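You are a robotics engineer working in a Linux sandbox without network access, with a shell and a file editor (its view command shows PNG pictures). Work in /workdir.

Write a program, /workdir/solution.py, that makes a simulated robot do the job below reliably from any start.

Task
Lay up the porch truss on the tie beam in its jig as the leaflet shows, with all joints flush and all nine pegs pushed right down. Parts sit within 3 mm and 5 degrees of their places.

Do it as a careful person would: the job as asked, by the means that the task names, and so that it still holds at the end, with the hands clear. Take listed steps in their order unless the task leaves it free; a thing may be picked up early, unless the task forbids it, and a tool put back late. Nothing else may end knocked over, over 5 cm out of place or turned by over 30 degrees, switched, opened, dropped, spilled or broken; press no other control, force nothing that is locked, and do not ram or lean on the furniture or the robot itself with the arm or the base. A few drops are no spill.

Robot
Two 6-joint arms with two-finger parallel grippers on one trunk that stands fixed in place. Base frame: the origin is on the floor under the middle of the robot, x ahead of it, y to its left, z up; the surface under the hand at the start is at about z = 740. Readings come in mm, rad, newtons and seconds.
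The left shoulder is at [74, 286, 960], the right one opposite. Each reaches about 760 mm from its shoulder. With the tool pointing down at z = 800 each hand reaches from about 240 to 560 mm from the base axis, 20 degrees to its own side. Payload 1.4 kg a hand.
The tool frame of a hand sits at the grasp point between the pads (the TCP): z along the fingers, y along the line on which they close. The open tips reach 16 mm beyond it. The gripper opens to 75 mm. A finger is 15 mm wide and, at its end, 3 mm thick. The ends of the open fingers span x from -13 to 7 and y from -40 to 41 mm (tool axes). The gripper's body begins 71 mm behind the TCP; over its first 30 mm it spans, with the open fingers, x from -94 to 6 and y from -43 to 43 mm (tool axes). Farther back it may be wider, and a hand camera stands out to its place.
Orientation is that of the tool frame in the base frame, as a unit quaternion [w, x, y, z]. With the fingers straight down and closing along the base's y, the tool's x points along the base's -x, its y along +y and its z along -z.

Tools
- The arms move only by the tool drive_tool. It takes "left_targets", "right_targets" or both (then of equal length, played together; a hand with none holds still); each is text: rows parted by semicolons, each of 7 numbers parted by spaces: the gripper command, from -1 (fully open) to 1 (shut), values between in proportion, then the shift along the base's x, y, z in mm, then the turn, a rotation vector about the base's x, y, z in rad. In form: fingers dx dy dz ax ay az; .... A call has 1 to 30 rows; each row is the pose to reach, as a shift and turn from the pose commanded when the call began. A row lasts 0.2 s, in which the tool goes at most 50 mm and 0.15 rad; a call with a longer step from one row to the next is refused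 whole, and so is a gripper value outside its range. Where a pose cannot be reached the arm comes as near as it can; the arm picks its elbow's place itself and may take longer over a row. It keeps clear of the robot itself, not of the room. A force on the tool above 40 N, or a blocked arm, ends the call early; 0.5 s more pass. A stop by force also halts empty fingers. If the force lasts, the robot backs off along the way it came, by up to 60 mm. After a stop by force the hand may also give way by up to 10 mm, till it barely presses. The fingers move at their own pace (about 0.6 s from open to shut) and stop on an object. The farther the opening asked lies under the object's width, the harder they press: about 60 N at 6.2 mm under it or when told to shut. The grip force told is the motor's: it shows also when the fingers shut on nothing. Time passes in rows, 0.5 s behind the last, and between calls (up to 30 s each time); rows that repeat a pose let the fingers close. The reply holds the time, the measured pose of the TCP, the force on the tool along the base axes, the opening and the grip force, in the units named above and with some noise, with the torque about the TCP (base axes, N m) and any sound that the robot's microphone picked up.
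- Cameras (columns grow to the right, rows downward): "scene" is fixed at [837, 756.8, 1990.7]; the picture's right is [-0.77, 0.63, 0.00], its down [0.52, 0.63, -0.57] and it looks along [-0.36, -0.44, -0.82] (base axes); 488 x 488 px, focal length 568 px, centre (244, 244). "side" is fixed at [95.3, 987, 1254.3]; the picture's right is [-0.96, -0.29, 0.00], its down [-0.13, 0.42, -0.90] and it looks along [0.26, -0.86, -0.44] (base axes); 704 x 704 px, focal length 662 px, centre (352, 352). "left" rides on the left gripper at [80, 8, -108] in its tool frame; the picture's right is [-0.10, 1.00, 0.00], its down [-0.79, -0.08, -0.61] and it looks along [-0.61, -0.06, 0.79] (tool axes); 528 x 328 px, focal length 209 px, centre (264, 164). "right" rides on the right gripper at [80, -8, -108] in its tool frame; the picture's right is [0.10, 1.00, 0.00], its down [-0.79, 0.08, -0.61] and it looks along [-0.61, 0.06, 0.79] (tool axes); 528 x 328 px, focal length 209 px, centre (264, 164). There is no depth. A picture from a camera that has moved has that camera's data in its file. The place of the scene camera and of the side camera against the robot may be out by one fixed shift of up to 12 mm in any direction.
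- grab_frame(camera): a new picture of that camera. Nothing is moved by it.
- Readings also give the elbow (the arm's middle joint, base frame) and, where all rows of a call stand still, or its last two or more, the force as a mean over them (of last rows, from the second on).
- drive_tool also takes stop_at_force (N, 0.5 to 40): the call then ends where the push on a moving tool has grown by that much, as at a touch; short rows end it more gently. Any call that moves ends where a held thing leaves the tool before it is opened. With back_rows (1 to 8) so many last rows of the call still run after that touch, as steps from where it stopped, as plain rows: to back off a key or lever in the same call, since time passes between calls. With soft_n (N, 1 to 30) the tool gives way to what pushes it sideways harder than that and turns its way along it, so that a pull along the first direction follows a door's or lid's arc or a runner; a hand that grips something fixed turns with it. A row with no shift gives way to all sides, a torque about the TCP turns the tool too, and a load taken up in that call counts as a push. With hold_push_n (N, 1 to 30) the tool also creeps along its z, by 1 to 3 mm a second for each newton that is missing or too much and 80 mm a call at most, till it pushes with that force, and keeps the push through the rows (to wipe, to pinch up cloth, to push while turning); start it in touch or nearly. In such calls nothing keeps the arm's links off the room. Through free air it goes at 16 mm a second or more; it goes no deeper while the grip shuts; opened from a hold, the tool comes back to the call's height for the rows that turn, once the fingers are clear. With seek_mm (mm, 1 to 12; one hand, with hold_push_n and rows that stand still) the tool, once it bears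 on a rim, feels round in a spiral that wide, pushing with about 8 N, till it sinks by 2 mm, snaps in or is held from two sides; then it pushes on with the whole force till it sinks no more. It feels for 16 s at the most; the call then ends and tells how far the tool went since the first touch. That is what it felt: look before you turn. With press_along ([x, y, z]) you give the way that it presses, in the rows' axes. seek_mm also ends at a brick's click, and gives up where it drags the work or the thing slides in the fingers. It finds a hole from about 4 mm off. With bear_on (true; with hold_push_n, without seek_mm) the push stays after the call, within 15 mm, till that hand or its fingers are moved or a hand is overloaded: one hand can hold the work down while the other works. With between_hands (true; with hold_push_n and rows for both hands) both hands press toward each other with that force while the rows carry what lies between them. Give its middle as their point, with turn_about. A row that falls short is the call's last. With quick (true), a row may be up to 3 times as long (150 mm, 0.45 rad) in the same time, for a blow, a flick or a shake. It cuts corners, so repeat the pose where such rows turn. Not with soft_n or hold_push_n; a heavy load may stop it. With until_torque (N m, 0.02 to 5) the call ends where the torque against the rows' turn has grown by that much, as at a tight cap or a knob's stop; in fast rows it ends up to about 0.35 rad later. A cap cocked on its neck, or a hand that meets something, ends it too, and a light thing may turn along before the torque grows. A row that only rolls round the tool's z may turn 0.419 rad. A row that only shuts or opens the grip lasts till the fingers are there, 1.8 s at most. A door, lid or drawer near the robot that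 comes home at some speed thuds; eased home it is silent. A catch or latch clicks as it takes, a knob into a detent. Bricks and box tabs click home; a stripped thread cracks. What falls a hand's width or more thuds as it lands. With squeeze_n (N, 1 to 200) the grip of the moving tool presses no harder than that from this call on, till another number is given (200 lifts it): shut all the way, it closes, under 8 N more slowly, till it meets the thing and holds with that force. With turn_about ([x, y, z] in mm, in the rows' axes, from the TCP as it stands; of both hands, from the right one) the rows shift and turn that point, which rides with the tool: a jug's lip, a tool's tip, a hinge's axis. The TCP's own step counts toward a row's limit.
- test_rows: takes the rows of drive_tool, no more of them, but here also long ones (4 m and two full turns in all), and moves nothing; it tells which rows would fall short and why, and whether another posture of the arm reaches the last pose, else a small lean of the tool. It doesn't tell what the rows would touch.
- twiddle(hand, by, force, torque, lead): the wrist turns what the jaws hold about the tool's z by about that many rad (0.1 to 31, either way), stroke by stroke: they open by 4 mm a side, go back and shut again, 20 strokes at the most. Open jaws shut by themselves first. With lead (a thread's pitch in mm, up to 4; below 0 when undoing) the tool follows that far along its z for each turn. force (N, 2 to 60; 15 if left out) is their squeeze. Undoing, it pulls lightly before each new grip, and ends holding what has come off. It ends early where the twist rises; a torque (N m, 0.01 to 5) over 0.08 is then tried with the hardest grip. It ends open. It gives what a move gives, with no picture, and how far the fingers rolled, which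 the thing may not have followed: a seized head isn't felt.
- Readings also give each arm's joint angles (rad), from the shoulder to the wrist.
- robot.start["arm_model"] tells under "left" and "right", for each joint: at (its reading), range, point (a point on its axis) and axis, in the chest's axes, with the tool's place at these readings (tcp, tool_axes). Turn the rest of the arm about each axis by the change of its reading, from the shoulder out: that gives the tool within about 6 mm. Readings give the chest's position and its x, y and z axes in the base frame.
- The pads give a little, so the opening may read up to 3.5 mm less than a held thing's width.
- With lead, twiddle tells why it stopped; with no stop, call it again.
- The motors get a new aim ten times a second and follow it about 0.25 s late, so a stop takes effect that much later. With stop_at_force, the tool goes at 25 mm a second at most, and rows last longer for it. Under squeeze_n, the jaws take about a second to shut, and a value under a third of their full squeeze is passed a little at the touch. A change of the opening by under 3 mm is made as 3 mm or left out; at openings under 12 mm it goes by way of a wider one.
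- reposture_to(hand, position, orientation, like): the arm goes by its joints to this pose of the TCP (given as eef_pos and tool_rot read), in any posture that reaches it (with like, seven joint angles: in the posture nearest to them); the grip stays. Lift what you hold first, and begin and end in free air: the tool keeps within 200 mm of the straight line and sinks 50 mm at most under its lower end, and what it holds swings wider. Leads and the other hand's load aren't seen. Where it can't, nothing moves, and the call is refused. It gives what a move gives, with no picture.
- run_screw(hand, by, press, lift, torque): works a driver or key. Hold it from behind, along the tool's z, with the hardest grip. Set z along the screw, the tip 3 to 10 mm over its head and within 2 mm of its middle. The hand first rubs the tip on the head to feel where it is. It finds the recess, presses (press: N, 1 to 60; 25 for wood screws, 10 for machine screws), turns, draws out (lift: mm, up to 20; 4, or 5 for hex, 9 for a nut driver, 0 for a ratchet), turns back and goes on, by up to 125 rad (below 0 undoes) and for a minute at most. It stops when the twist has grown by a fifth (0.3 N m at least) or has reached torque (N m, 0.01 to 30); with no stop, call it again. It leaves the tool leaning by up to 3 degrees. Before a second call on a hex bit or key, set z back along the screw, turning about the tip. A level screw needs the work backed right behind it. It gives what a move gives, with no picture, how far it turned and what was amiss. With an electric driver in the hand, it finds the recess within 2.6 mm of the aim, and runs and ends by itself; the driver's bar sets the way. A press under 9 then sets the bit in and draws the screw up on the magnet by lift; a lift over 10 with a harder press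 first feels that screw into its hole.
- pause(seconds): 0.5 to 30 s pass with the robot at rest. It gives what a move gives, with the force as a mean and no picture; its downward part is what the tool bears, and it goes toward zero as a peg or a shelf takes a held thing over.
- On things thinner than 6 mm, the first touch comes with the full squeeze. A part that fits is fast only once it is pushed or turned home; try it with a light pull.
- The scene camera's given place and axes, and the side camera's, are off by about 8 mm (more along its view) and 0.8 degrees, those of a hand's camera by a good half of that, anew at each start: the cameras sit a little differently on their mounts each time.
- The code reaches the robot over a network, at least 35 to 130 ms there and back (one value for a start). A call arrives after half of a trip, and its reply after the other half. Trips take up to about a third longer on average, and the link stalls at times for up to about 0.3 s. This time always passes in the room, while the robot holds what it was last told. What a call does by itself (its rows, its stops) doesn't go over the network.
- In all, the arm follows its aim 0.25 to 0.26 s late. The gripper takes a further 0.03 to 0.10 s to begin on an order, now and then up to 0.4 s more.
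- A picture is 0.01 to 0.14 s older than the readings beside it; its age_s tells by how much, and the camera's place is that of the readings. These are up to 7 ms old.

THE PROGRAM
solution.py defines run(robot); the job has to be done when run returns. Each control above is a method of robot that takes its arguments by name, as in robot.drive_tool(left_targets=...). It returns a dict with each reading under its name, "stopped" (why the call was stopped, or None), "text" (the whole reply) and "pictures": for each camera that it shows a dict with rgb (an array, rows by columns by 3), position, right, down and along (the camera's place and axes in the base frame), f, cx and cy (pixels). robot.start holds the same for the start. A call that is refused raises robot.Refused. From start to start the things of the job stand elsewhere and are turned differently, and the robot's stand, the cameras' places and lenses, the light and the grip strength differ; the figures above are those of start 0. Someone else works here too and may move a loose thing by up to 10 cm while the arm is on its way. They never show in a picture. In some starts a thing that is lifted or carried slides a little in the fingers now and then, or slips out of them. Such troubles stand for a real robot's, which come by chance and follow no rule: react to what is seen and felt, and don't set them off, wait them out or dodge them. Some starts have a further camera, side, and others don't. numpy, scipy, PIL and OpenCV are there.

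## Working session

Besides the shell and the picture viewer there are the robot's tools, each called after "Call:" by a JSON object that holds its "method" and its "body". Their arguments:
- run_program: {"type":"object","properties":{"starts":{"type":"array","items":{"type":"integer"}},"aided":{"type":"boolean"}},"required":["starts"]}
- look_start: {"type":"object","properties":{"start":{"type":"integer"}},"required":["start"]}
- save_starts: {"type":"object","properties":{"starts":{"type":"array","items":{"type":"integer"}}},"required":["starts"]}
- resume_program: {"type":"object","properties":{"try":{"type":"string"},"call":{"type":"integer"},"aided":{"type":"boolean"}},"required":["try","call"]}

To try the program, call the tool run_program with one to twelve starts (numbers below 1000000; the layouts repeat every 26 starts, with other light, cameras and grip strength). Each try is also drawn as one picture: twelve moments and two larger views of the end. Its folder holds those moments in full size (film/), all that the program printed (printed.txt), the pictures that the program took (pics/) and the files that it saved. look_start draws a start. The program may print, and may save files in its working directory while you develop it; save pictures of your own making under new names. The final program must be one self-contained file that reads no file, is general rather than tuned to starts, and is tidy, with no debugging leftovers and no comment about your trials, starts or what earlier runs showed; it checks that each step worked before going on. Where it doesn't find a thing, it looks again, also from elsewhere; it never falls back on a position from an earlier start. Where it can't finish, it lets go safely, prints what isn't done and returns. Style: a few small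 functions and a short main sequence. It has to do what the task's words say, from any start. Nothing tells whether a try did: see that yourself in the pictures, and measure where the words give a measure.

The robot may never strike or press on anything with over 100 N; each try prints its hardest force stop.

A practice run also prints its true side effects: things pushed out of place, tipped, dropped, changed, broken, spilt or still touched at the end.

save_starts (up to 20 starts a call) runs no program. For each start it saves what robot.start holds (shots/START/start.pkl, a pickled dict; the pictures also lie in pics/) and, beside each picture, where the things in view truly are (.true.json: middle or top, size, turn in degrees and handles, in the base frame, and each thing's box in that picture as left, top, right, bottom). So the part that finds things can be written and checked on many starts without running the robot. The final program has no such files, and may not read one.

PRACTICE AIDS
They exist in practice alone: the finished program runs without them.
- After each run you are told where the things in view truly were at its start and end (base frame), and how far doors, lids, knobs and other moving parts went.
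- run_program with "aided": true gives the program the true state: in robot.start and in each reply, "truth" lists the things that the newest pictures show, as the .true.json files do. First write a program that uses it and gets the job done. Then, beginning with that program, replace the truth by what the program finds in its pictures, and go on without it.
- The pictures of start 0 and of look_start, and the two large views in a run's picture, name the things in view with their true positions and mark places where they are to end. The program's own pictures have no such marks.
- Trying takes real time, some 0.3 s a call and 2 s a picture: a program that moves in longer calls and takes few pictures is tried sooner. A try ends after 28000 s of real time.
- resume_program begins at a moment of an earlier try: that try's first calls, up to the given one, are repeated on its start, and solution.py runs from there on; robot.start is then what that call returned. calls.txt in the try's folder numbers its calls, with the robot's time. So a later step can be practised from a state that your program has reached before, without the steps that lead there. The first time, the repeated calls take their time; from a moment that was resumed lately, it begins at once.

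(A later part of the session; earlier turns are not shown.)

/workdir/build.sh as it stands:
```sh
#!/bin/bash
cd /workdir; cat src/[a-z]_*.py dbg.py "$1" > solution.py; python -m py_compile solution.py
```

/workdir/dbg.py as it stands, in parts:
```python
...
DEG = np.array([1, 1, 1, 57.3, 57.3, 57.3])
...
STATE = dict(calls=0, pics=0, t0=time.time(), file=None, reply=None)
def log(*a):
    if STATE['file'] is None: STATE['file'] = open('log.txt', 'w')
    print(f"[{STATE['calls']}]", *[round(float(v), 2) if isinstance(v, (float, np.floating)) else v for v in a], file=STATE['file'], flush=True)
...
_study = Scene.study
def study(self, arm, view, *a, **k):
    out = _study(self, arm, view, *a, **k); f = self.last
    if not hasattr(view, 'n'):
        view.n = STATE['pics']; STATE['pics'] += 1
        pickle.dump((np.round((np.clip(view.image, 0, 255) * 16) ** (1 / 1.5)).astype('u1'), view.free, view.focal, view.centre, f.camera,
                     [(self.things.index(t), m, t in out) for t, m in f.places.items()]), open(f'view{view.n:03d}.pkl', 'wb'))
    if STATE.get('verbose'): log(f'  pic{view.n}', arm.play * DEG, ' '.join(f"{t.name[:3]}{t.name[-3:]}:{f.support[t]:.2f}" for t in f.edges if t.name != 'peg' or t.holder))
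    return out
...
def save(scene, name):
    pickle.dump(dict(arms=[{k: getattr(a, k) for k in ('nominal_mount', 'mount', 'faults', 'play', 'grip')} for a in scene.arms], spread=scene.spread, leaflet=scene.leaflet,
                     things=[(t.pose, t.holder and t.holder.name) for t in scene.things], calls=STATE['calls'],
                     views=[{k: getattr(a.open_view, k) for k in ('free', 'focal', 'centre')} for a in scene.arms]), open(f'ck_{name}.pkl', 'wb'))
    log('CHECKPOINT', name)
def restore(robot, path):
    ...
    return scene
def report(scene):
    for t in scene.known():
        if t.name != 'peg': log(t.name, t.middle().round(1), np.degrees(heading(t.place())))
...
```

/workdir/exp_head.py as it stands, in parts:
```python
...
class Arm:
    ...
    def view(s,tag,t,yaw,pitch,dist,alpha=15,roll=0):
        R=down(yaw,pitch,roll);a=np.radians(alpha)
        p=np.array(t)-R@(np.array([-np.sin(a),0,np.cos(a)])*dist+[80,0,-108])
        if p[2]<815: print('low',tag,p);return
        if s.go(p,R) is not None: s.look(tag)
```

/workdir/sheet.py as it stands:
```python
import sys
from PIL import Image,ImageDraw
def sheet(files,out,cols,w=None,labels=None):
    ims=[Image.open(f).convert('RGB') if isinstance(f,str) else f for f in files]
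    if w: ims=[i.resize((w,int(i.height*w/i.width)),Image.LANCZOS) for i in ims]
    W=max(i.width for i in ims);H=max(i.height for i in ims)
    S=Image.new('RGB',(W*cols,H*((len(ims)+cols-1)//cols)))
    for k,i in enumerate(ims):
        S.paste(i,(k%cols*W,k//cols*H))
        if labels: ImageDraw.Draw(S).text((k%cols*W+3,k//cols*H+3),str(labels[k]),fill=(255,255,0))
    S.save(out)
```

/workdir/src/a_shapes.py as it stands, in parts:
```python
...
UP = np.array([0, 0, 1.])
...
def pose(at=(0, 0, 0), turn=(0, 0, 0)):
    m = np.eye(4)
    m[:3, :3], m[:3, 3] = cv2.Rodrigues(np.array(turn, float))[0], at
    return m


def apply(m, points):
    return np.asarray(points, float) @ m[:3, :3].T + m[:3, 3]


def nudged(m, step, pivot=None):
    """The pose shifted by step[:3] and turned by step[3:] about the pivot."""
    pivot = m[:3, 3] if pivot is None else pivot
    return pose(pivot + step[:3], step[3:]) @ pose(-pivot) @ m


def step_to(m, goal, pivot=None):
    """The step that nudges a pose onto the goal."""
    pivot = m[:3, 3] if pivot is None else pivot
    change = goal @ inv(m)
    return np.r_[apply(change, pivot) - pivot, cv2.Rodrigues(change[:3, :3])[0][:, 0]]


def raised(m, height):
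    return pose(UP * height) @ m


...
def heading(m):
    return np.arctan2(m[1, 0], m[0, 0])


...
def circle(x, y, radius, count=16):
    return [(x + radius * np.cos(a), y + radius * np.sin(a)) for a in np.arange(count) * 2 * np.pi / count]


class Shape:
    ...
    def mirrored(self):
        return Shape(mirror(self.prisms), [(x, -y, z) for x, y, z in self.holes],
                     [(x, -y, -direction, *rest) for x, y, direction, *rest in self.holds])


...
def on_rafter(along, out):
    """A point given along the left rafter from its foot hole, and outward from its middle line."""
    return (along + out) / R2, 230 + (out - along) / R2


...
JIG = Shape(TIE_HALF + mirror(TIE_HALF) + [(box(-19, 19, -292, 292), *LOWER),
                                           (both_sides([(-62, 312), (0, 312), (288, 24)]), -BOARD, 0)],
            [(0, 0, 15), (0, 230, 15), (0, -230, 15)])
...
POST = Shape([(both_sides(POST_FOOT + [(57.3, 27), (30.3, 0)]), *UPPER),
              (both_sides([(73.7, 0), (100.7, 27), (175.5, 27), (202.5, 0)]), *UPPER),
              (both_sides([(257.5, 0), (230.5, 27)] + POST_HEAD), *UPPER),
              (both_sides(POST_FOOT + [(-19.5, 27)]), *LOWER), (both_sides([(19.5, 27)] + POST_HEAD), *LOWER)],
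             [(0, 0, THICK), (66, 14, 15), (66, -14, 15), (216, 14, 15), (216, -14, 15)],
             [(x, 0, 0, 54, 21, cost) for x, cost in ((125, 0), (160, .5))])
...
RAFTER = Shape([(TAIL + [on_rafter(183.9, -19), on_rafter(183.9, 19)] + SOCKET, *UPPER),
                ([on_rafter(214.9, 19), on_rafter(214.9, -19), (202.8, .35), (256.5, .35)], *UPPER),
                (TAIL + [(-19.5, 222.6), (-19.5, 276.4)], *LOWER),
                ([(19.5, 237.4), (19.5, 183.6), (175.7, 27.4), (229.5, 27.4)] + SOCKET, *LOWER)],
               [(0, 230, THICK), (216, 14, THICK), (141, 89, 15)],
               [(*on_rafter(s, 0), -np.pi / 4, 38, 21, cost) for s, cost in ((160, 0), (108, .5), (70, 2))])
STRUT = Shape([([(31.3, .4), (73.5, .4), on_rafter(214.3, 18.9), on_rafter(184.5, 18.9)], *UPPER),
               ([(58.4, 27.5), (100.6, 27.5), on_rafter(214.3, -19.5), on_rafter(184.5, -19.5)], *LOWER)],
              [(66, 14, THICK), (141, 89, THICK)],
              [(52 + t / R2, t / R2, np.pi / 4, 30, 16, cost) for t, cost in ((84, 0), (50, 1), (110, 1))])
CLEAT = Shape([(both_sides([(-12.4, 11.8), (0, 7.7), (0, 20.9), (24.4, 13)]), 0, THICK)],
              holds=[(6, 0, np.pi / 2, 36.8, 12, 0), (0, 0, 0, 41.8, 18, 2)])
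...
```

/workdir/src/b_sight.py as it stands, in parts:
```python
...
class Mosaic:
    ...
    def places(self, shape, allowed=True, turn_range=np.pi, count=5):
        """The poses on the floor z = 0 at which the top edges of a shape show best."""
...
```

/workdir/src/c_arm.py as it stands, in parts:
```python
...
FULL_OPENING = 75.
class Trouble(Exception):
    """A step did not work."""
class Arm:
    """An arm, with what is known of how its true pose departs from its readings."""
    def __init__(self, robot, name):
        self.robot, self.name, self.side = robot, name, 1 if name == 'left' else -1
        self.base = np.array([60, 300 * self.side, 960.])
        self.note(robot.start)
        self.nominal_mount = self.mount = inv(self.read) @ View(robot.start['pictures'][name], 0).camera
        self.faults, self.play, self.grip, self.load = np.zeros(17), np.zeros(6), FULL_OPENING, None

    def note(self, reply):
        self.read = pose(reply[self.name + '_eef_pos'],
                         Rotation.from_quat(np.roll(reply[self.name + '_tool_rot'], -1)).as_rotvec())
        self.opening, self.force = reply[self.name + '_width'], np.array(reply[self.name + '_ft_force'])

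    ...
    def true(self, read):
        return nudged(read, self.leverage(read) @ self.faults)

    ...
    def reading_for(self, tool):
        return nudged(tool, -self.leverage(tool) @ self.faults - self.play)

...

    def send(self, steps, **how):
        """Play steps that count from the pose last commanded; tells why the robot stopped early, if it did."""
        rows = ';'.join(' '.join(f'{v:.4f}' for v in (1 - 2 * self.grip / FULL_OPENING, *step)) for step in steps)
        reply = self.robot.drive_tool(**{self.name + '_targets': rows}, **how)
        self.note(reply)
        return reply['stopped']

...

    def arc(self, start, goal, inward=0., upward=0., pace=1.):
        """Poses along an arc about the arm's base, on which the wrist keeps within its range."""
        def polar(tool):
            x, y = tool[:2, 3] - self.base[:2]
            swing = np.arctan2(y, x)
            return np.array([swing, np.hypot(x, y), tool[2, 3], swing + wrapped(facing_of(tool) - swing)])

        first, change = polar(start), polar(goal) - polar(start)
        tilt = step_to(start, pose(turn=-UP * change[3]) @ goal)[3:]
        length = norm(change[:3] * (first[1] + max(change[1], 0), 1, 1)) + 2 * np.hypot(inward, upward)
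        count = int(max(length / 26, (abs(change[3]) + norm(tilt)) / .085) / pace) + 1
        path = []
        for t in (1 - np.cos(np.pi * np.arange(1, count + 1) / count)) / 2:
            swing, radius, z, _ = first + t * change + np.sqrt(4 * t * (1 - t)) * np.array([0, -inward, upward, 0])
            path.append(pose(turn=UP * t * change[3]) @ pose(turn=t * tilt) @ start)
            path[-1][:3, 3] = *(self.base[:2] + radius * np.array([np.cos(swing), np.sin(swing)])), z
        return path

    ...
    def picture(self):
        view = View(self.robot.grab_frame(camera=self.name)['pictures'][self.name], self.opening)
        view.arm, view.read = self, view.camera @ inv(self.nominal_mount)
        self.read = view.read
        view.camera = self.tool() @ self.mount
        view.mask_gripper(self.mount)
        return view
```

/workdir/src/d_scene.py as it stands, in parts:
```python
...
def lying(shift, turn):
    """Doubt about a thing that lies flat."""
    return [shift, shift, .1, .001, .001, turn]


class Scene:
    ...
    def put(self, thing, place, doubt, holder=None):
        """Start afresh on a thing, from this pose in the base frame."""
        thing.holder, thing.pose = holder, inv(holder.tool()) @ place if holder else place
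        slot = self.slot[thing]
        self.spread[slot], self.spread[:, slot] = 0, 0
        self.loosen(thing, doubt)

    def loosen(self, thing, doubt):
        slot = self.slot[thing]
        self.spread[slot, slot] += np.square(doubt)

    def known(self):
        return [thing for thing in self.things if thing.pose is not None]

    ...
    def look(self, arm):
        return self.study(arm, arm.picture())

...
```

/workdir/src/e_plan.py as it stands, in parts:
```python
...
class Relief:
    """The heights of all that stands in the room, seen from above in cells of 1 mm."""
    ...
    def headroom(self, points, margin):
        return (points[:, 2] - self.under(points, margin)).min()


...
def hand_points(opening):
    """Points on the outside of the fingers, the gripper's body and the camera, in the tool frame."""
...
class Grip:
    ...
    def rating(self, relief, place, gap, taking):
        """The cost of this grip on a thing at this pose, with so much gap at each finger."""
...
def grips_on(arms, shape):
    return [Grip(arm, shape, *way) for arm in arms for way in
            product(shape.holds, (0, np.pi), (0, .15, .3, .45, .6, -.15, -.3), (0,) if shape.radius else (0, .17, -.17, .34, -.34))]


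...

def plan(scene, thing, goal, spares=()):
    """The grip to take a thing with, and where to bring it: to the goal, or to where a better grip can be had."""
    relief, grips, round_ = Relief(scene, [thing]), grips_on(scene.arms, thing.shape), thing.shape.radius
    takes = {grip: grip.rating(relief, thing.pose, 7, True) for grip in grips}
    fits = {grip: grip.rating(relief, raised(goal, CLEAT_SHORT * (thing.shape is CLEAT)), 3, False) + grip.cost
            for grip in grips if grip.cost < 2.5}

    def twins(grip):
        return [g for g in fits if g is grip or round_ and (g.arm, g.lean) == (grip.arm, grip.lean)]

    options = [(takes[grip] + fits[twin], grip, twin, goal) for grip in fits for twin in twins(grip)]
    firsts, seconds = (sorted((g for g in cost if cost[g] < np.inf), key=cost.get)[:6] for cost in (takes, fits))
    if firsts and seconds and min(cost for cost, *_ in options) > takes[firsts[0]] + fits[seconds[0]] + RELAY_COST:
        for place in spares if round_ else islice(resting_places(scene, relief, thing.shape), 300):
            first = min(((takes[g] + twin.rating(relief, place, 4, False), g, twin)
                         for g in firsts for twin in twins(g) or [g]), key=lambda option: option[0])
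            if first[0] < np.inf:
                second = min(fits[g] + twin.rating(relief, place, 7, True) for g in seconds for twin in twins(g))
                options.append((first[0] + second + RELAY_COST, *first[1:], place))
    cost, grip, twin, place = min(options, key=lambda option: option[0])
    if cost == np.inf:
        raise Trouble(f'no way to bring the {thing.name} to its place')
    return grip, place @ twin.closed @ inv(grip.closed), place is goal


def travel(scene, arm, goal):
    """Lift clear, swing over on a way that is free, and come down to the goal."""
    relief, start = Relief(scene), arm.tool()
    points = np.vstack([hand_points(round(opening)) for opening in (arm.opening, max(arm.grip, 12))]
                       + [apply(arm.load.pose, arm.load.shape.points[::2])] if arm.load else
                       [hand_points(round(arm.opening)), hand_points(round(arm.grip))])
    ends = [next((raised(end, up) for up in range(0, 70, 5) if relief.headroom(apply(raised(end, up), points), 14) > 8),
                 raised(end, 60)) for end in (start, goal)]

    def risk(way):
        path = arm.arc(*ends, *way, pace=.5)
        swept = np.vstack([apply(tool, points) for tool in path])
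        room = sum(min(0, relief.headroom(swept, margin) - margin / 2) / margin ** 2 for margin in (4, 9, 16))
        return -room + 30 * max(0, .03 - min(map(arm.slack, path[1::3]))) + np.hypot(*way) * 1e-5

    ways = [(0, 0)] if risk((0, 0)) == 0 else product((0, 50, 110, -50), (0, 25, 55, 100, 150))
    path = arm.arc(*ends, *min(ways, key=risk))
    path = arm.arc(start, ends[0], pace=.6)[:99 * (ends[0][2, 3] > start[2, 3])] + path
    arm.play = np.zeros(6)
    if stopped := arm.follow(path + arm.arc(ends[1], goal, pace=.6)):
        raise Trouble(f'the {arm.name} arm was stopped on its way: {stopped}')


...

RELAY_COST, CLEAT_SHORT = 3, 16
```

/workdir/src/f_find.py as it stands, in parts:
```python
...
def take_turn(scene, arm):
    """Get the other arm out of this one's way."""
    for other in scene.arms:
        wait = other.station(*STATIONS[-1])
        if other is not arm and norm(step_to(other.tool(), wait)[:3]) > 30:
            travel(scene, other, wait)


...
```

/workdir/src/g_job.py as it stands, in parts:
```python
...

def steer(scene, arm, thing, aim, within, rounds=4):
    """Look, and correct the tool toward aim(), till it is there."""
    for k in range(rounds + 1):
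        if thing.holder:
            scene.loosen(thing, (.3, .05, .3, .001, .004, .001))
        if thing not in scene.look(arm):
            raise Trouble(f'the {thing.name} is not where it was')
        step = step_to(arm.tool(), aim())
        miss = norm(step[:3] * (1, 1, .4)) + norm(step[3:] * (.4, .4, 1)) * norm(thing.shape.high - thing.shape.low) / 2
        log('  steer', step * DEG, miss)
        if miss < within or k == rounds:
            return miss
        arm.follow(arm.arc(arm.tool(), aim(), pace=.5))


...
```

```bash
cd /workdir && cat dev.py dbgtools.py vw.py l.sh; ls runs | tail -20; ls runs/008_start1 runs/008_start1/film | head -80; cat runs/008_start1/log.txt
```

```text
import pickle,json,time,glob,sys,numpy as np
from PIL import Image
from sheet import sheet
import os
exec(''.join(open(f).read() for f in sorted(glob.glob('/workdir/src/[a-z]_*.py'))),globals())
np.set_printoptions(precision=2,suppress=True,linewidth=200)
DEG=np.array([1,1,1,57.3,57.3,57.3])
exec(open('/workdir/dbgtools.py').read(),globals())
class Rb: pass
def truth_places(truth):
    "poses of the parts from a truth list (dev only)"
    out={}
    sel=lambda n:[t for t in truth if n in t['name']]
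    def P(t):
        m=pose(t['centre'],UP*np.radians(t['yaw']));return m
    fr=dict(post=pose((119,0,15)))
    for m,s in((1,'L'),(-1,'R')):
        x,y=on_rafter((-52+343.8)/2,0);fr['rafter'+s]=pose((x,y*m,15),UP*m*np.pi*.75)
        t=(-15+.5+178/R2+19)/2;fr['strut'+s]=pose((52+t/R2,m*t/R2,15),UP*m*np.pi/4)
    for t in sel('post'): out['post']=P(t)@inv(fr['post'])
    for k in('rafter','strut'):
        for t,s in zip(sel(k),'LR'): out[k+s]=P(t)@inv(fr[k+s])
    for i,t in enumerate(sel('cleat')): out['cleat%d'%i]=P(t)@pose((0,-6,-15),UP*np.pi/2)
    pg=sel('peg')
    if len(pg)==9: c=np.mean([t['centre'] for t in pg],0);out['rack']=pose((c[0],c[1],740),UP*np.radians(pg[0]['yaw']))
    return out
def overlay(view,camera,places,z=2,only=None):
    im=cv2.resize((255*(np.clip(view.image,0,255)/255)**.48).astype('u1'),None,fx=z,fy=z,interpolation=cv2.INTER_CUBIC)
    for t,(p,tg) in visible_edges(view,camera,only or list(places),places).items():
        seen=inv(camera)@places[t];d,w,_=view.match(apply(seen,p),tg@seen[:3,:3].T,2)
        for q,dd,ww in zip(view.project(apply(seen,p)),d,w):
            cv2.circle(im,tuple(((q*z-.5)*16).astype(int)),7*z,(0,200,0) if ww>0 and abs(dd)<.8 else (255,0,255),-1,cv2.LINE_AA,4)
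    return Image.fromarray(im)
"usage: vw.py run n1 n2 ... [-c cols] [-z zoom] [-crop]"
from dev import *
import argparse
p=argparse.ArgumentParser();p.add_argument('run');p.add_argument('n',type=int,nargs='+');p.add_argument('-c',type=int,default=2);p.add_argument('-z',type=int,default=2);p.add_argument('-w',type=int,default=800);p.add_argument('-box',type=int,nargs=4,default=[0,0,528,270]);p.add_argument('-raw',action='store_true');a=p.parse_args()
rb=Rb();rb.start=pickle.load(open('/workdir/shots/0/start.pkl','rb'));sc=new_scene(rb);ims=[]
for n in a.n:
    im,free,f,c,cam,pl=pickle.load(open(f'{a.run}/view{n:03d}.pkl','rb'))
    v=View.__new__(View);v.image=im.astype('f')**1.5/16;v.free,v.focal,v.centre=free,f,c
    places={sc.things[i]:m for i,m,ok in pl if sc.things[i].shape}
    ims.append(overlay(v,cam,{} if a.raw else places,a.z).crop([k*a.z for k in a.box]))
sheet(ims,'/workdir/v/a.png',a.c,w=a.w,labels=a.n)
#!/bin/bash
cd /workdir; d=$(ls -d runs/* | tail -1); echo $d; cat $d/log.txt
002_start1
004_start26
005_start1
005_start10
006_start1
007_start0
007_start11
007_start14
007_start22
007_start24
007_start3
007_start5
007_start7
008_start1
009_start1
010_start1
011_start1
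runs/008_start1:
calls.txt
ck_hover.pkl
ck_survey.pkl
film
film.png
log.txt
pics
printed.txt
solution.py
view000.pkl
view001.pkl
view002.pkl
view003.pkl
view004.pkl
view005.pkl
view006.pkl
view007.pkl
view008.pkl
view009.pkl
view010.pkl
view011.pkl
view012.pkl
view013.pkl
view014.pkl
view015.pkl
view016.pkl
view017.pkl
view018.pkl
view019.pkl
view020.pkl
view021.pkl
view022.pkl
view023.pkl
view024.pkl
view025.pkl
view026.pkl
view027.pkl
view028.pkl
view029.pkl
view030.pkl
view031.pkl
view032.pkl
view033.pkl
view034.pkl
view035.pkl
view036.pkl

runs/008_start1/film:
00_0s.png
01_10s.png
02_16s.png
03_31s.png
04_48s.png
05_56s.png
06_70s.png
07_98s.png
08_114s.png
09_132s.png
10_139s.png
11_154s.png
[59] jig [394.6 -60.4 759.5] -0.01
[59] king post [413.2 464.5 755. ] -30.42
[59] peg rack [ 560.4 -392.9  756. ] 95.8
[59] left rafter [462.8 157.9 755. ] -0.04
[59] right rafter [ 462.6 -278.5  755. ] -0.01
[59] left strut [ 324.3 -463.1  755. ] -30.01
[59] right strut [ 276.3 -564.3  755. ] -126.11
[59] cleat [561.8 237.9 755. ] -31.82
[59] cleat [430.7 254.2 755. ] 31.65
[59] leaflet [366.58 -54.98]
[59] CHECKPOINT survey
[59] left 0.15 True
[62]   pic28 [-1.06  1.24  0.26  0.13  0.16  0.22] jigjig:0.94 kinost:0.91 lefter:0.95 cleeat:0.85
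[62]   steer [ 3.59 -2.46 -2.85 -0.7   0.06 -0.74] 6.8
[64]   pic29 [-0.94  1.19 -0.05  0.14  0.18  0.22] jigjig:0.88 kinost:0.92 lefter:0.93 cleeat:0.82
[64]   steer [-0.68 -0.44  0.58  0.03 -0.01  0.26] 1.62
[66]   pic30 [-0.52  0.81  0.47  0.11  0.09  0.15] kinost:0.95 lefter:0.72 cleeat:0.84
[66]   steer [ 0.25  0.18 -0.65  0.09 -0.02  0.38] 1.53
[67] closed 53.7 54
[68]   pic31 [-0.46  1.37  0.88  0.17  0.03  0.11] kinost:0.95 lefter:0.71 cleeat:0.88
[71]   pic32 [-0.13  1.74 -1.62  0.23  0.33  0.17] jigjig:0.96 kinost:0.84 pegack:0.95 lefter:0.91 rigter:0.82 cleeat:0.81
[71]   steer [ 0.46 -2.88  7.62 -0.48  1.22 -0.04] 5.76
[73]   pic33 [-0.42  1.06 -0.86  0.22  0.17  0.09] jigjig:0.94 kinost:0.87 pegack:0.94 lefter:0.90 rigter:0.81 cleeat:0.82
[73]   steer [-1.36  0.54 -1.09 -0.33  0.61  0.05] 2.36
[75]   pic34 [-1.6   0.24 -2.    0.33  0.26 -0.11] jigjig:0.96 kinost:0.89 pegack:0.93 lefter:0.89 rigter:0.79 cleeat:0.81
[75]   steer [ 2.47  0.08  5.33 -0.29 -0.54  0.14] 4.09
[77]   pic35 [-1.44 -0.01 -1.02  0.18  0.2  -0.1 ] jigjig:0.94 kinost:0.87 pegack:0.95 lefter:0.92 rigter:0.82 cleeat:0.80
[77]   steer [-1.06  1.91 -4.1   0.36 -0.11 -0.02] 3.18
[79]   pic36 [-1.59  0.18 -1.79  0.22  0.3  -0.08] jigjig:0.95 kinost:0.89 pegack:0.95 lefter:0.89 rigter:0.81 cleeat:0.81
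[79]   steer [ 2.1  -1.55  3.9  -0.22 -0.63 -0.04] 3.83
[79] CHECKPOINT hover
[79] real seconds 113.52
```

View /workdir/start0/pics/000_scene.png

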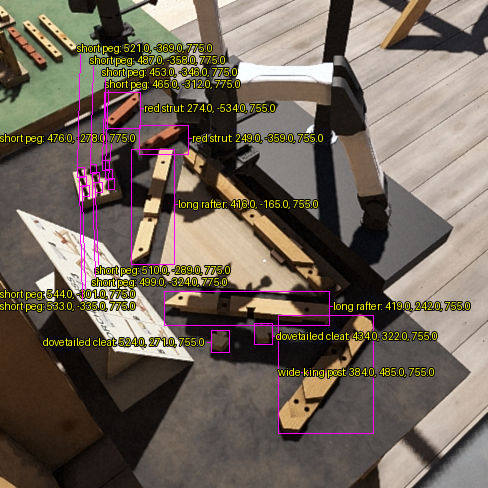

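```bash
cd /workdir && cat > t14.py <<'E'
from dev import *
S=2.2
def draw(level):
    im=np.full((int(400*S),int(380*S),3),255,'u1')
    def P(p): return (int((310-p[1])*S),int((310-p[0])*S))
    for sh,m,col in [(JIG,np.eye(4),(120,120,120)),(POST,np.eye(4),(220,160,0)),(RAFTER,np.eye(4),(0,150,220)),(RAFTER.mirrored(),np.eye(4),(0,100,220)),(STRUT,np.eye(4),(220,40,40)),(STRUT.mirrored(),np.eye(4),(220,40,40)),(CLEAT,pose((*on_rafter(133.4,19.3),0),UP*np.pi/4),(80,40,0))]:
        for o,b,t in sh.prisms:
            if b<=level<t:
                pts=np.array([P(apply(m,(*p,0))) for p in o]); cv2.fillPoly(im,[pts],col); cv2.polylines(im,[pts],True,(0,0,0),1)
        for x,y,z in sh.holes: cv2.circle(im,P((x,y)),int(6.35*S),(255,255,255),1)
    return im
Image.fromarray(np.hstack([draw(7),draw(22)])).save('v/a.png')
E
python t14.py; ls pics v | head -50
```

```text
pics:

v:
a.png
b.png
c.png
```

View /workdir/v/a.png

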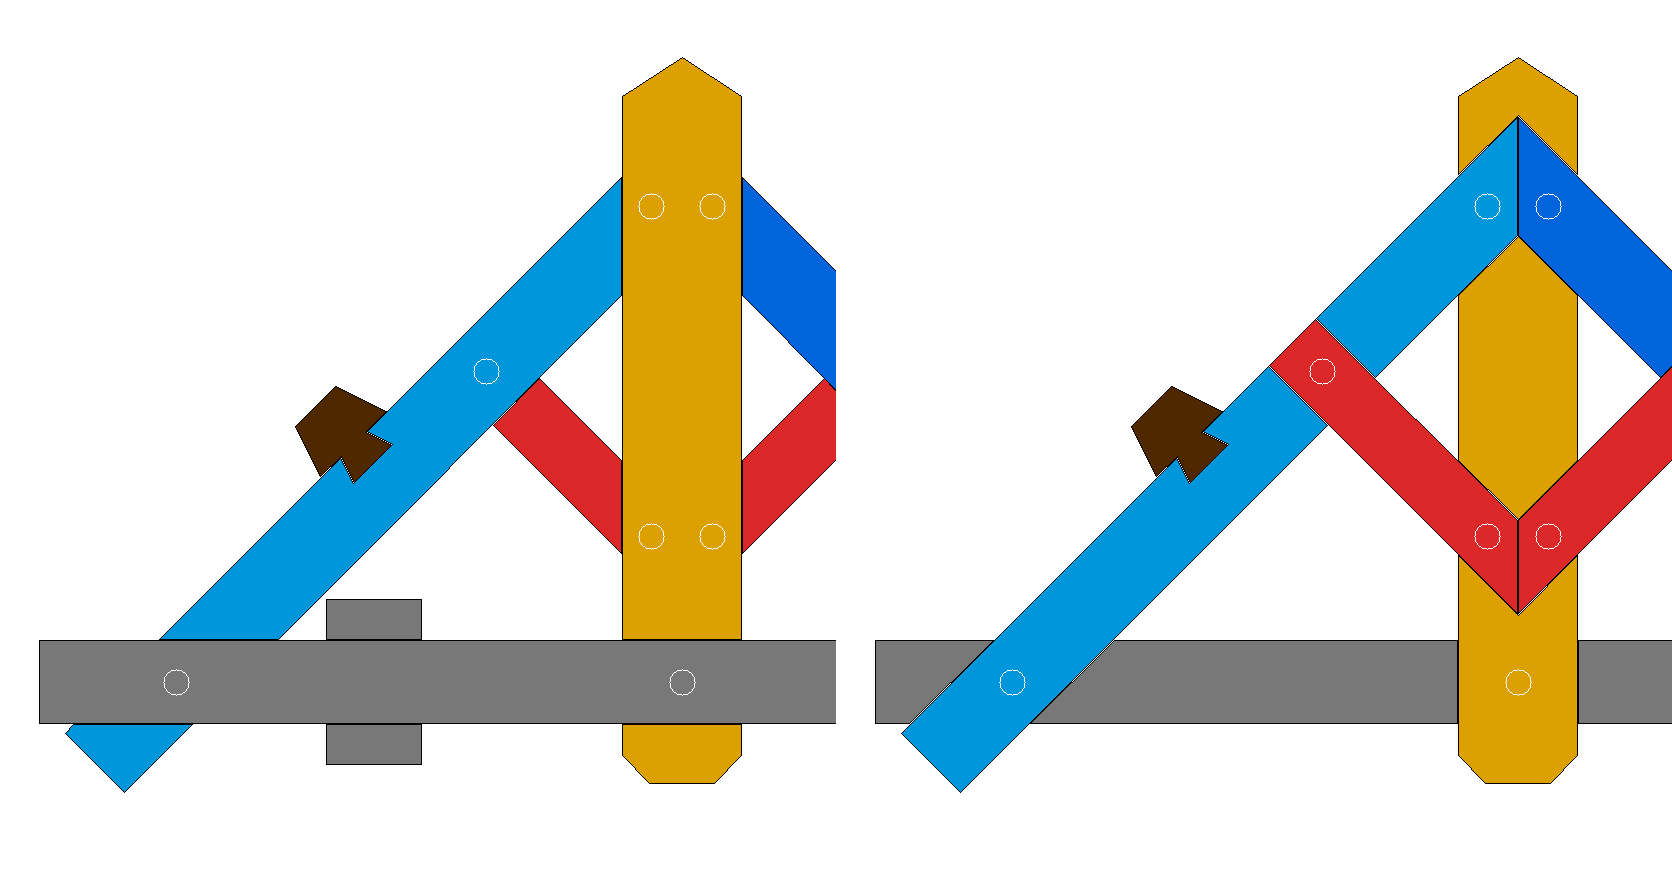

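```bash
cd /workdir
python - <<'E'
import re
p='src/c_arm.py';s=open(p).read()
s=s.replace("""        self.note(robot.start)
        self.nominal_mount""","""        self.note(robot.start)
        self.aim = self.read
        self.nominal_mount""")
a=s.index("    def send(");b=s.index("    def arc(")
s=s[:a]+'''    def send(self, readings, **how):
        """Play rows that should end in these readings; tells why the robot stopped early, if it did."""
        rows = ';'.join(' '.join(f'{v:.4f}' for v in (1 - 2 * self.grip / FULL_OPENING, *step_to(self.aim, reading)))
                        for reading in readings)
        reply = self.robot.drive_tool(**{self.name + '_targets': rows}, **how)
        self.note(reply)
        self.aim = self.read if reply['stopped'] else readings[-1]
        return reply['stopped']

    def follow(self, path, trim=1., **how):
        """Go along true poses, making up the share `trim` of what the hand fell short of its last aim."""
        self.aim = nudged(self.aim, trim * step_to(self.aim, self.read))
        readings = [self.reading_for(tool) for tool in path]
        for k in range(0, len(path), 22):
            if stopped := self.send(readings[k:k + 22], **how):
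                return stopped

    def move(self, goal, pace=.5, trim=1., **how):
        """Go on to a pose near by."""
        return self.follow(self.arc(nudged(self.true(self.aim), self.play), goal, pace=pace), trim, **how)

    def set_grip(self, opening):
        self.grip = opening
        self.send([self.aim] * 4)

'''+s[b:]
open(p,'w').write(s)

p='src/e_plan.py';s=open(p).read()
s=s.replace("""def plan(scene, thing, goal, spares=()):
    \"\"\"The grip to take a thing with, and where to bring it: to the goal, or to where a better grip can be had.\"\"\"
    relief, grips, round_ = Relief(scene, [thing]), grips_on(scene.arms, thing.shape), thing.shape.radius
    takes = {grip: grip.rating(relief, thing.pose, 7, True) for grip in grips}
    fits = {grip: grip.rating(relief, raised(goal, CLEAT_SHORT * (thing.shape is CLEAT)), 3, False) + grip.cost
            for grip in grips if grip.cost < 2.5}
""","""def plan(scene, thing, seat, spares=()):
    \"\"\"The grip to take a thing with, where to bring it (its seat, or where a better grip can be had), and its turn there.\"\"\"
    relief, grips, round_ = Relief(scene, [thing]), grips_on(scene.arms, thing.shape), thing.shape.radius
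    goal = seat.place()
    takes = {grip: grip.rating(relief, thing.pose, 7, True) for grip in grips}
    fits = {grip: max(grip.rating(relief, goal @ seat.strokes[k], 3, False) for k in (1, -1)) + grip.cost
            for grip in grips if grip.cost < 2.5}
""")
s=s.replace("""    return grip, place @ twin.closed @ inv(grip.closed), place is goal
""","""    return grip, None if place is goal else place, twin.closed @ inv(grip.closed)
""")
s=s.replace("""    path = arm.arc(*ends, *min(ways, key=risk))
    path = arm.arc(start, ends[0], pace=.6)[:99 * (ends[0][2, 3] > start[2, 3])] + path
    arm.play = np.zeros(6)
    if stopped := arm.follow(path + arm.arc(ends[1], goal, pace=.6)):
""","""    path = arm.arc(*ends, *min(ways, key=risk)) + arm.arc(ends[1], goal, pace=.6)
    if stopped := (ends[0][2, 3] > start[2, 3] and arm.move(ends[0], .6, 0)) or arm.follow(path):
""")
s=s.replace("RELAY_COST, CLEAT_SHORT = 3, 16","RELAY_COST = 3")
open(p,'w').write(s)

p='src/g_job.py';s=open(p).read()
a=s.index("def steer(")
s=s[:a]+'''# The strokes that work a thing into its place: along, across, height, roll, pitch. One edge dips into the joint
# and slides across till it meets the wall; then the thing is lowered, and slides along till it drops.
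POST_STROKES = [(10, -3.5, 33, .1, .048), (10, -3.5, 25.5, .1, .048), (10, 6, 24.5, .1, .048), (10, 4, 18, .03, .048),
                (10, 0, 12, 0, .048), (-10, 0, 11, 0, .048), (-3, 0, 4, 0, .02), (0, 0, -3, 0, 0)]
RAFTER_STROKES = [(-10, -3, 35, .16, .047), (-10, -3, 27, .16, .047), (-10, 7, 26, .16, .047), (-10, 5, 20, .04, .047),
                  (-10, 0, 14.5, 0, .04), (9, 0, 13, 0, .04), (-7, 0, 8, 0, .03), (0, 0, -3, 0, 0)]
STRUT_STROKES = [(-9, -3, 39, .16, .17), (-9, -3, 31.5, .16, .17), (-9, 7, 30.5, .16, .17), (-9, 5, 22, .04, .11),
                 (-9, 0, 14, 0, .04), (9, 0, 13, 0, .035), (4, 0, 6, 0, .02), (0, 0, -3, 0, 0)]
CLEAT_STROKES = [(2.5, -2.5, 35, .2, 0), (2.5, -2.5, 27, .2, 0), (-5, 5, 26, .2, 0), (-3, 3, 21, .04, 0), (0, 0, 16, 0, 0)]
PEG_STROKES = [(0, 0, 35, 0, 0), (0, 0, 20, 0, 0), (0, 0, 8, 0, 0), (0, 0, -3, 0, 0)]
SET_DOWN = [(0, 0, 8, 0, 0), (0, 0, -2, 0, 0)]


class Seat:
    """Where a thing belongs, as a function that gives its pose, and the strokes about a point that bring it there."""

    def __init__(self, place, strokes, at=(0, 0), direction=0., side=1):
        frame, self.place = pose((*at, 0), UP * direction), place
        self.frame = frame
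        self.strokes = [frame @ pose((along, side * across, height), (0, pitch, 0)) @ pose(turn=(-side * roll, 0, 0))
                        @ inv(frame) for along, across, height, roll, pitch in strokes]


def spanning(scene, first, here, second, there, strokes, side):
    """The seat of a timber that reaches from a hole in one timber toward a hole in another."""
    direction = np.arctan2(there[1] - here[1], there[0] - here[0])

    def place():
        a, b = apply(first.pose, (*here, 0)), apply(second.pose, (*there, 0))
        return pose((*a[:2], scene.jig.pose[2, 3]), UP * (np.arctan2(*(b - a)[1::-1]) - direction)) @ pose(-np.r_[here, 0])

    return Seat(place, strokes, here, direction, side)


def timber_seats(scene):
    """The leaflet's steps up to the pegs, in their order."""
    jig, post, sides = scene.jig, scene.post, list(zip((1, -1), scene.rafters, scene.struts, scene.cleats))
    yield post, Seat(lambda: jig.pose, POST_STROKES)
    for s, rafter, _, _ in sides:
        yield rafter, spanning(scene, jig, (0, 230 * s), post, (216, 14 * s), RAFTER_STROKES, -s)
    for s, rafter, strut, _ in sides:
        yield strut, spanning(scene, rafter, (141, 89 * s), post, (66, 14 * s), STRUT_STROKES, -s)
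    for s, rafter, _, cleat in sides:
        socket = pose(np.r_[on_rafter(133.4, 19.3), 0] * (1, s, 1), UP * s * np.pi / 4)
        yield cleat, Seat(lambda rafter=rafter, socket=socket: rafter.pose @ socket, CLEAT_STROKES)


SLIDE = (.5, .05, .5, .002, .008, .002)


def watch(scene, arm, thing):
    """Look at a thing that is in the hand or before it."""
    if thing.holder:
        scene.loosen(thing, SLIDE)
    if thing not in scene.look(arm):
        raise Trouble(f'the {thing.name} is not where it was')


def close_in(scene, arm, thing, aim, heights):
    """Come down toward aim() step by step, looking before each step."""
    for k, height in enumerate(heights):
        watch(scene, arm, thing)
        log('  off', step_to(aim(), arm.tool()) * DEG)
        arm.move(raised(aim(), height), .3, .7 if k else 1)


def widest(scene, arm, thing, tool, width):
    """How far the fingers can be open round a thing without touching anything else."""
    relief = Relief(scene, [thing])
    return next((opening for opening in np.minimum(width + np.array([22, 18, 14, 10]), FULL_OPENING)
                 if relief.headroom(apply(tool, hand_points(opening)), 4) > 2), width + 7)


def take(scene, thing, grip):
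    arm = grip.arm
    take_turn(scene, arm)
    arm.grip = max(widest(scene, arm, thing, thing.pose @ grip.tool, grip.width), grip.width + 14)
    travel(scene, arm, raised(thing.pose @ grip.tool, 45))
    scene.loosen(thing, lying(1, .005))
    close_in(scene, arm, thing, lambda: thing.pose @ grip.tool, (28, 0))
    watch(scene, arm, thing)
    log('  off', step_to(thing.pose @ grip.tool, arm.tool()) * DEG)
    arm.set_grip(0)
    log('closed', arm.opening, grip.width)
    if abs(arm.opening - grip.width + 1) > 4:
        raise Trouble(f'the fingers missed the {thing.name}')
    held = inv(grip.closed)
    off = step_to(held, inv(arm.tool()) @ thing.pose, np.array([0, 0, 10]))
    held = nudged(held, off * (1, 0, 1, 0, 1, 0), np.array([0, 0, 10]))
    scene.put(thing, arm.tool() @ held, (1, 1.5, 1, .015, .015, .015), arm)
    arm.load = thing
    scene.look(arm)


def work_in(scene, arm, seat, turn):
    """Carry the held thing over its seat and make the strokes."""
    thing = arm.load

    def aim(stroke=seat.strokes[0]):
        return seat.place() @ stroke @ turn @ inv(thing.pose)

    travel(scene, arm, raised(aim(), 24))
    scene.loosen(thing, (1, .3, 1, .005, .03, .005))
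    close_in(scene, arm, thing, aim, (12, 5, 0))
    watch(scene, arm, thing)
    log('  off', step_to(aim(), arm.tool()) * DEG)
    for k, tool in enumerate([aim(stroke) for stroke in seat.strokes[1:]]):
        arm.move(tool, .15, 0 if k else .5)
        trace(scene, arm, seat, turn, seat.strokes[k + 1])


def let_go(scene, arm):
    thing = arm.load
    place = thing.place()
    arm.set_grip(widest(scene, arm, thing, arm.tool(), arm.opening))
    arm.load = None
    scene.put(thing, place, (1, 1, 1, .01, .01, .01))
    arm.move(raised(arm.tool(), 45), .5, 0)
    scene.look(arm)
'''
open(p,'w').write(s)

p='dbg.py';s=open(p).read()
s=s.replace("('nominal_mount', 'mount', 'faults', 'play', 'grip')","('nominal_mount', 'mount', 'faults', 'play', 'grip', 'aim')")
s=s.replace("def report(scene):",'''def in_seat(seat, place, turn=np.eye(4)):
    return step_to(np.eye(4), inv(seat.place() @ seat.frame) @ place @ inv(turn) @ seat.frame) * DEG
def trace(scene, arm, seat, turn, stroke):
    f = lambda v: ' '.join(f'{x:5.1f}' for x in v)
    thing = arm.load; line = f'   want {f(in_seat(seat, seat.place() @ stroke))} | read {f(in_seat(seat, thing.place(), turn))} | F {f(arm.force)}'
    if STATE.get('peek'):
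        v = arm.picture(); keep = scene.spread.copy(); scene.loosen(thing, (1, .5, 2, .01, .03, .01))
        for t in scene.known():
            if t.name.endswith(('post', 'rafter')) and not t.holder: scene.loosen(t, lying(1.5, .015))
        fit = scene.fit(arm, v, scene.known(), 3); scene.spread = keep
        line += f' | seen {f(in_seat(seat, fit.places[thing], turn))} s{fit.support.get(thing, 0):.2f} post{np.degrees(heading(fit.places[scene.post])):.2f}'
        dump(scene, v, fit, fit.confirmed); line += f' pic{v.n}'
    log(line)
def report(scene):''')
a=s.index("def study(self");b=s.index("    if STATE.get('verbose')")
s=s[:a]+'''def dump(self, view, f, out):
    if not hasattr(view, 'n'):
        view.n = STATE['pics']; STATE['pics'] += 1
        pickle.dump((np.round((np.clip(view.image, 0, 255) * 16) ** (1 / 1.5)).astype('u1'), view.free, view.focal, view.centre, f.camera,
                     [(self.things.index(t), m, t in out) for t, m in f.places.items()]), open(f'view{view.n:03d}.pkl', 'wb'))
def study(self, arm, view, *a, **k):
    out = _study(self, arm, view, *a, **k); f = self.last; dump(self, view, f, out)
'''+s[b:]
open(p,'w').write(s)
E
cat > x3.py <<'E'
def experiment(robot):
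    scene = restore(robot, '/workdir/runs/008_start1/ck_survey.pkl'); STATE['peek'] = 1
    for k, (thing, seat) in list(enumerate(timber_seats(scene)))[:1]:
        grip, relay, turn = plan(scene, thing, seat); arm = grip.arm; log(thing.name, arm.name, grip.lean, grip.roll, relay is None)
        take(scene, thing, grip)
        work_in(scene, arm, seat, turn)
        let_go(scene, arm); log('ENDS', in_seat(seat, thing.pose)); save(scene, f'{k}')
E
./build.sh x3.py
```

```text
(no output)
```

Call:
{"method": "resume_program", "body": {"try": "008_start1", "call": 59}}

```text
start 1: the program ran to its end; ended at 161 s after 36 calls; force stops 0; side effects: none; picture: runs/012_start1/film.png
truly, at the start (base frame, mm): wide king post middle [416.0, 464.0, 755.0], turned -30.0 degrees; long rafter middle [466.0, 144.0, 755.0], turned 135.0 degrees; long rafter middle [466.0, -265.0, 755.0], turned -135.0 degrees; red strut middle [322.0, -472.0, 755.0], turned 15.0 degrees; red strut middle [288.0, -570.0, 755.0], turned -171.0 degrees; dovetailed cleat middle [434.0, 254.0, 755.0], turned -59.0 degrees; dovetailed cleat middle [565.0, 238.0, 755.0], turned -122.0 degrees; short peg middle [524.0, -360.0, 775.0], turned -84.0 degrees; short peg middle [528.0, -396.0, 775.0], turned -84.0 degrees; short peg middle [531.0, -432.0, 775.0], turned -84.0 degrees; short peg middle [560.0, -357.0, 775.0], turned -84.0 degrees; short peg middle [563.0, -393.0, 775.0], turned -84.0 degrees; short peg middle [567.0, -428.0, 775.0], turned -84.0 degrees; short peg middle [596.0, -353.0, 775.0], turned -84.0 degrees; short peg middle [599.0, -389.0, 775.0], turned -84.0 degrees; short peg middle [603.0, -425.0, 775.0], turned -84.0 degrees
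truly, at the end (base frame, mm): wide king post middle [404.0, -60.0, 764.0], turned 0.0 degrees; long rafter middle [466.0, 144.0, 755.0], turned 135.0 degrees; long rafter middle [466.0, -265.0, 755.0], turned -135.0 degrees; red strut middle [322.0, -472.0, 755.0], turned 15.0 degrees; red strut middle [288.0, -570.0, 755.0], turned -171.0 degrees; dovetailed cleat middle [434.0, 254.0, 755.0], turned -59.0 degrees; dovetailed cleat middle [565.0, 238.0, 755.0], turned -122.0 degrees; short peg middle [524.0, -360.0, 775.0], turned -84.0 degrees; short peg middle [528.0, -396.0, 775.0], turned -84.0 degrees; short peg middle [531.0, -432.0, 775.0], turned -84.0 degrees; short peg middle [560.0, -357.0, 775.0], turned -84.0 degrees; short peg middle [563.0, -393.0, 775.0], turned -84.0 degrees; short peg middle [567.0, -428.0, 775.0], turned -84.0 degrees; short peg middle [596.0, -353.0, 775.0], turned -84.0 degrees; short peg middle [599.0, -389.0, 775.0], turned -84.0 degrees; short peg middle [603.0, -425.0, 775.0], turned -84.0 degrees
```

```bash
cd /workdir && ./l.sh
```

```text
runs/012_start1
[59] king post left 0.15 0 True
[62]   off [-3.99  1.99 47.52  0.42  0.27  0.82]
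[64]   off [ 0.41  0.34 28.56 -0.18  0.22 -0.09]
[66]   off [ 0.26 -0.08  0.58  0.15 -0.21 -0.22]
[67] closed 53.7 54
[72]   off [ 2.97  4.7  18.16  1.04 -2.36 -0.56]
[74]   off [-0.2  -1.61 12.09  0.17 -0.54 -0.15]
[76]   off [-1.67 -0.39  4.49  0.58  0.03 -0.02]
[78]   off [-0.01  0.05  0.53 -0.02  0.22  0.26]
[80]    want  10.0  -3.5  25.5  -5.7   2.7   0.1 | read  10.3  -4.9  27.0  -5.7   2.9   0.2 | F  -0.5  -0.3  -1.0 | seen  10.7  -4.8  27.1  -5.8   2.9   0.4 s0.83 post0.23 pic8
[82]    want  10.0   6.0  24.5  -5.7   2.7   0.1 | read   7.9   0.5  23.1  -6.3   3.4   0.7 | F   7.9  -7.1  -2.8 | seen   7.0   0.2  24.6  -6.2   4.5   0.9 s0.88 post0.60 pic9
[84]    want  10.0   4.0  18.0  -1.7   2.8   0.0 | read   9.7  -0.2  19.0  -2.6   3.1   0.4 | F  -8.7   8.2  -2.7 | seen  11.5   0.2  21.2  -2.8   4.0   0.9 s0.86 post0.76 pic10
[86]    want  10.0   0.0  12.0  -0.0   2.8   0.0 | read  10.0  -1.2  13.6  -0.2   2.6  -0.0 | F   5.4  -3.1   5.2 | seen  12.2  -0.3  14.5  -0.2   3.0   0.4 s0.85 post0.42 pic11
[88]    want -10.0   0.0  11.0  -0.0   2.8   0.0 | read  -3.5  -1.9   8.3  -0.4   1.4  -0.3 | F   5.2  -1.7   0.4 | seen  -0.4  -0.8   9.3  -0.4   1.9   0.2 s0.85 post0.16 pic12
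[90]    want  -3.0   0.0   4.0  -0.0   1.1   0.0 | read  -2.1  -1.7   3.4  -0.4   1.2  -0.2 | F   7.3  -7.2   1.2 | seen   0.0  -0.8   0.4  -0.3   0.0   0.2 s0.83 post0.17 pic13
[92]    want   0.0   0.0  -3.0   0.0   0.0   0.0 | read  -2.0  -1.8   1.2  -0.5   0.8  -0.1 | F   7.8  -5.7   5.2 | seen  -0.0  -0.8   0.5  -0.7  -0.0   0.2 s0.84 post0.17 pic14
[95] ENDS [-0.25 -0.84  0.78 -0.33  0.16  0.17]
[95] CHECKPOINT 0
[95] real seconds 99.93
```

```bash
cd /workdir && tail -2 runs/012_start1/calls.txt | cut -c1-150; cat > x3.py <<'E'
def experiment(robot):
    scene = restore(robot, '/workdir/runs/012_start1/ck_0.pkl'); STATE['peek'] = 1
    for k, (thing, seat) in list(enumerate(timber_seats(scene)))[1:3]:
        grip, relay, turn = plan(scene, thing, seat); arm = grip.arm; log(thing.name, arm.name, grip.lean, grip.roll, relay is None)
        take(scene, thing, grip)
        work_in(scene, arm, seat, turn)
        for t in [scene.post]: scene.loosen(t, lying(1.5, .015))
        let_go(scene, arm); log('ENDS', in_seat(seat, thing.pose)); save(scene, f'{k}')
E
./build.sh x3.py
```

```text
94 161.4 s drive_tool
95 161.5 s grab_frame
```

Call:
{"method": "resume_program", "body": {"try": "012_start1", "call": 95}}

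```text
start 1: the program ran to its end; ended at 234 s after 71 calls; force stops 0; side effects: none; picture: runs/013_start1/film.png
truly, at the start (base frame, mm): wide king post middle [416.0, 464.0, 755.0], turned -30.0 degrees; long rafter middle [466.0, 144.0, 755.0], turned 135.0 degrees; long rafter middle [466.0, -265.0, 755.0], turned -135.0 degrees; red strut middle [322.0, -472.0, 755.0], turned 15.0 degrees; red strut middle [288.0, -570.0, 755.0], turned -171.0 degrees; dovetailed cleat middle [434.0, 254.0, 755.0], turned -59.0 degrees; dovetailed cleat middle [565.0, 238.0, 755.0], turned -122.0 degrees; short peg middle [524.0, -360.0, 775.0], turned -84.0 degrees; short peg middle [528.0, -396.0, 775.0], turned -84.0 degrees; short peg middle [531.0, -432.0, 775.0], turned -84.0 degrees; short peg middle [560.0, -357.0, 775.0], turned -84.0 degrees; short peg middle [563.0, -393.0, 775.0], turned -84.0 degrees; short peg middle [567.0, -428.0, 775.0], turned -84.0 degrees; short peg middle [596.0, -353.0, 775.0], turned -84.0 degrees; short peg middle [599.0, -389.0, 775.0], turned -84.0 degrees; short peg middle [603.0, -425.0, 775.0], turned -84.0 degrees
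truly, at the end (base frame, mm): wide king post middle [404.0, -60.0, 764.0], turned 0.0 degrees; long rafter middle [387.0, 67.0, 764.0], turned 135.0 degrees; long rafter middle [387.0, -188.0, 764.0], turned -135.0 degrees; red strut middle [322.0, -472.0, 755.0], turned 15.0 degrees; red strut middle [288.0, -570.0, 755.0], turned -171.0 degrees; dovetailed cleat middle [434.0, 254.0, 755.0], turned -59.0 degrees; dovetailed cleat middle [565.0, 238.0, 755.0], turned -122.0 degrees; short peg middle [524.0, -360.0, 775.0], turned -84.0 degrees; short peg middle [528.0, -396.0, 775.0], turned -84.0 degrees; short peg middle [531.0, -432.0, 775.0], turned -84.0 degrees; short peg middle [560.0, -357.0, 775.0], turned -84.0 degrees; short peg middle [563.0, -393.0, 775.0], turned -84.0 degrees; short peg middle [567.0, -428.0, 775.0], turned -84.0 degrees; short peg middle [596.0, -353.0, 775.0], turned -84.0 degrees; short peg middle [599.0, -389.0, 775.0], turned -84.0 degrees; short peg middle [603.0, -425.0, 775.0], turned -84.0 degrees
```

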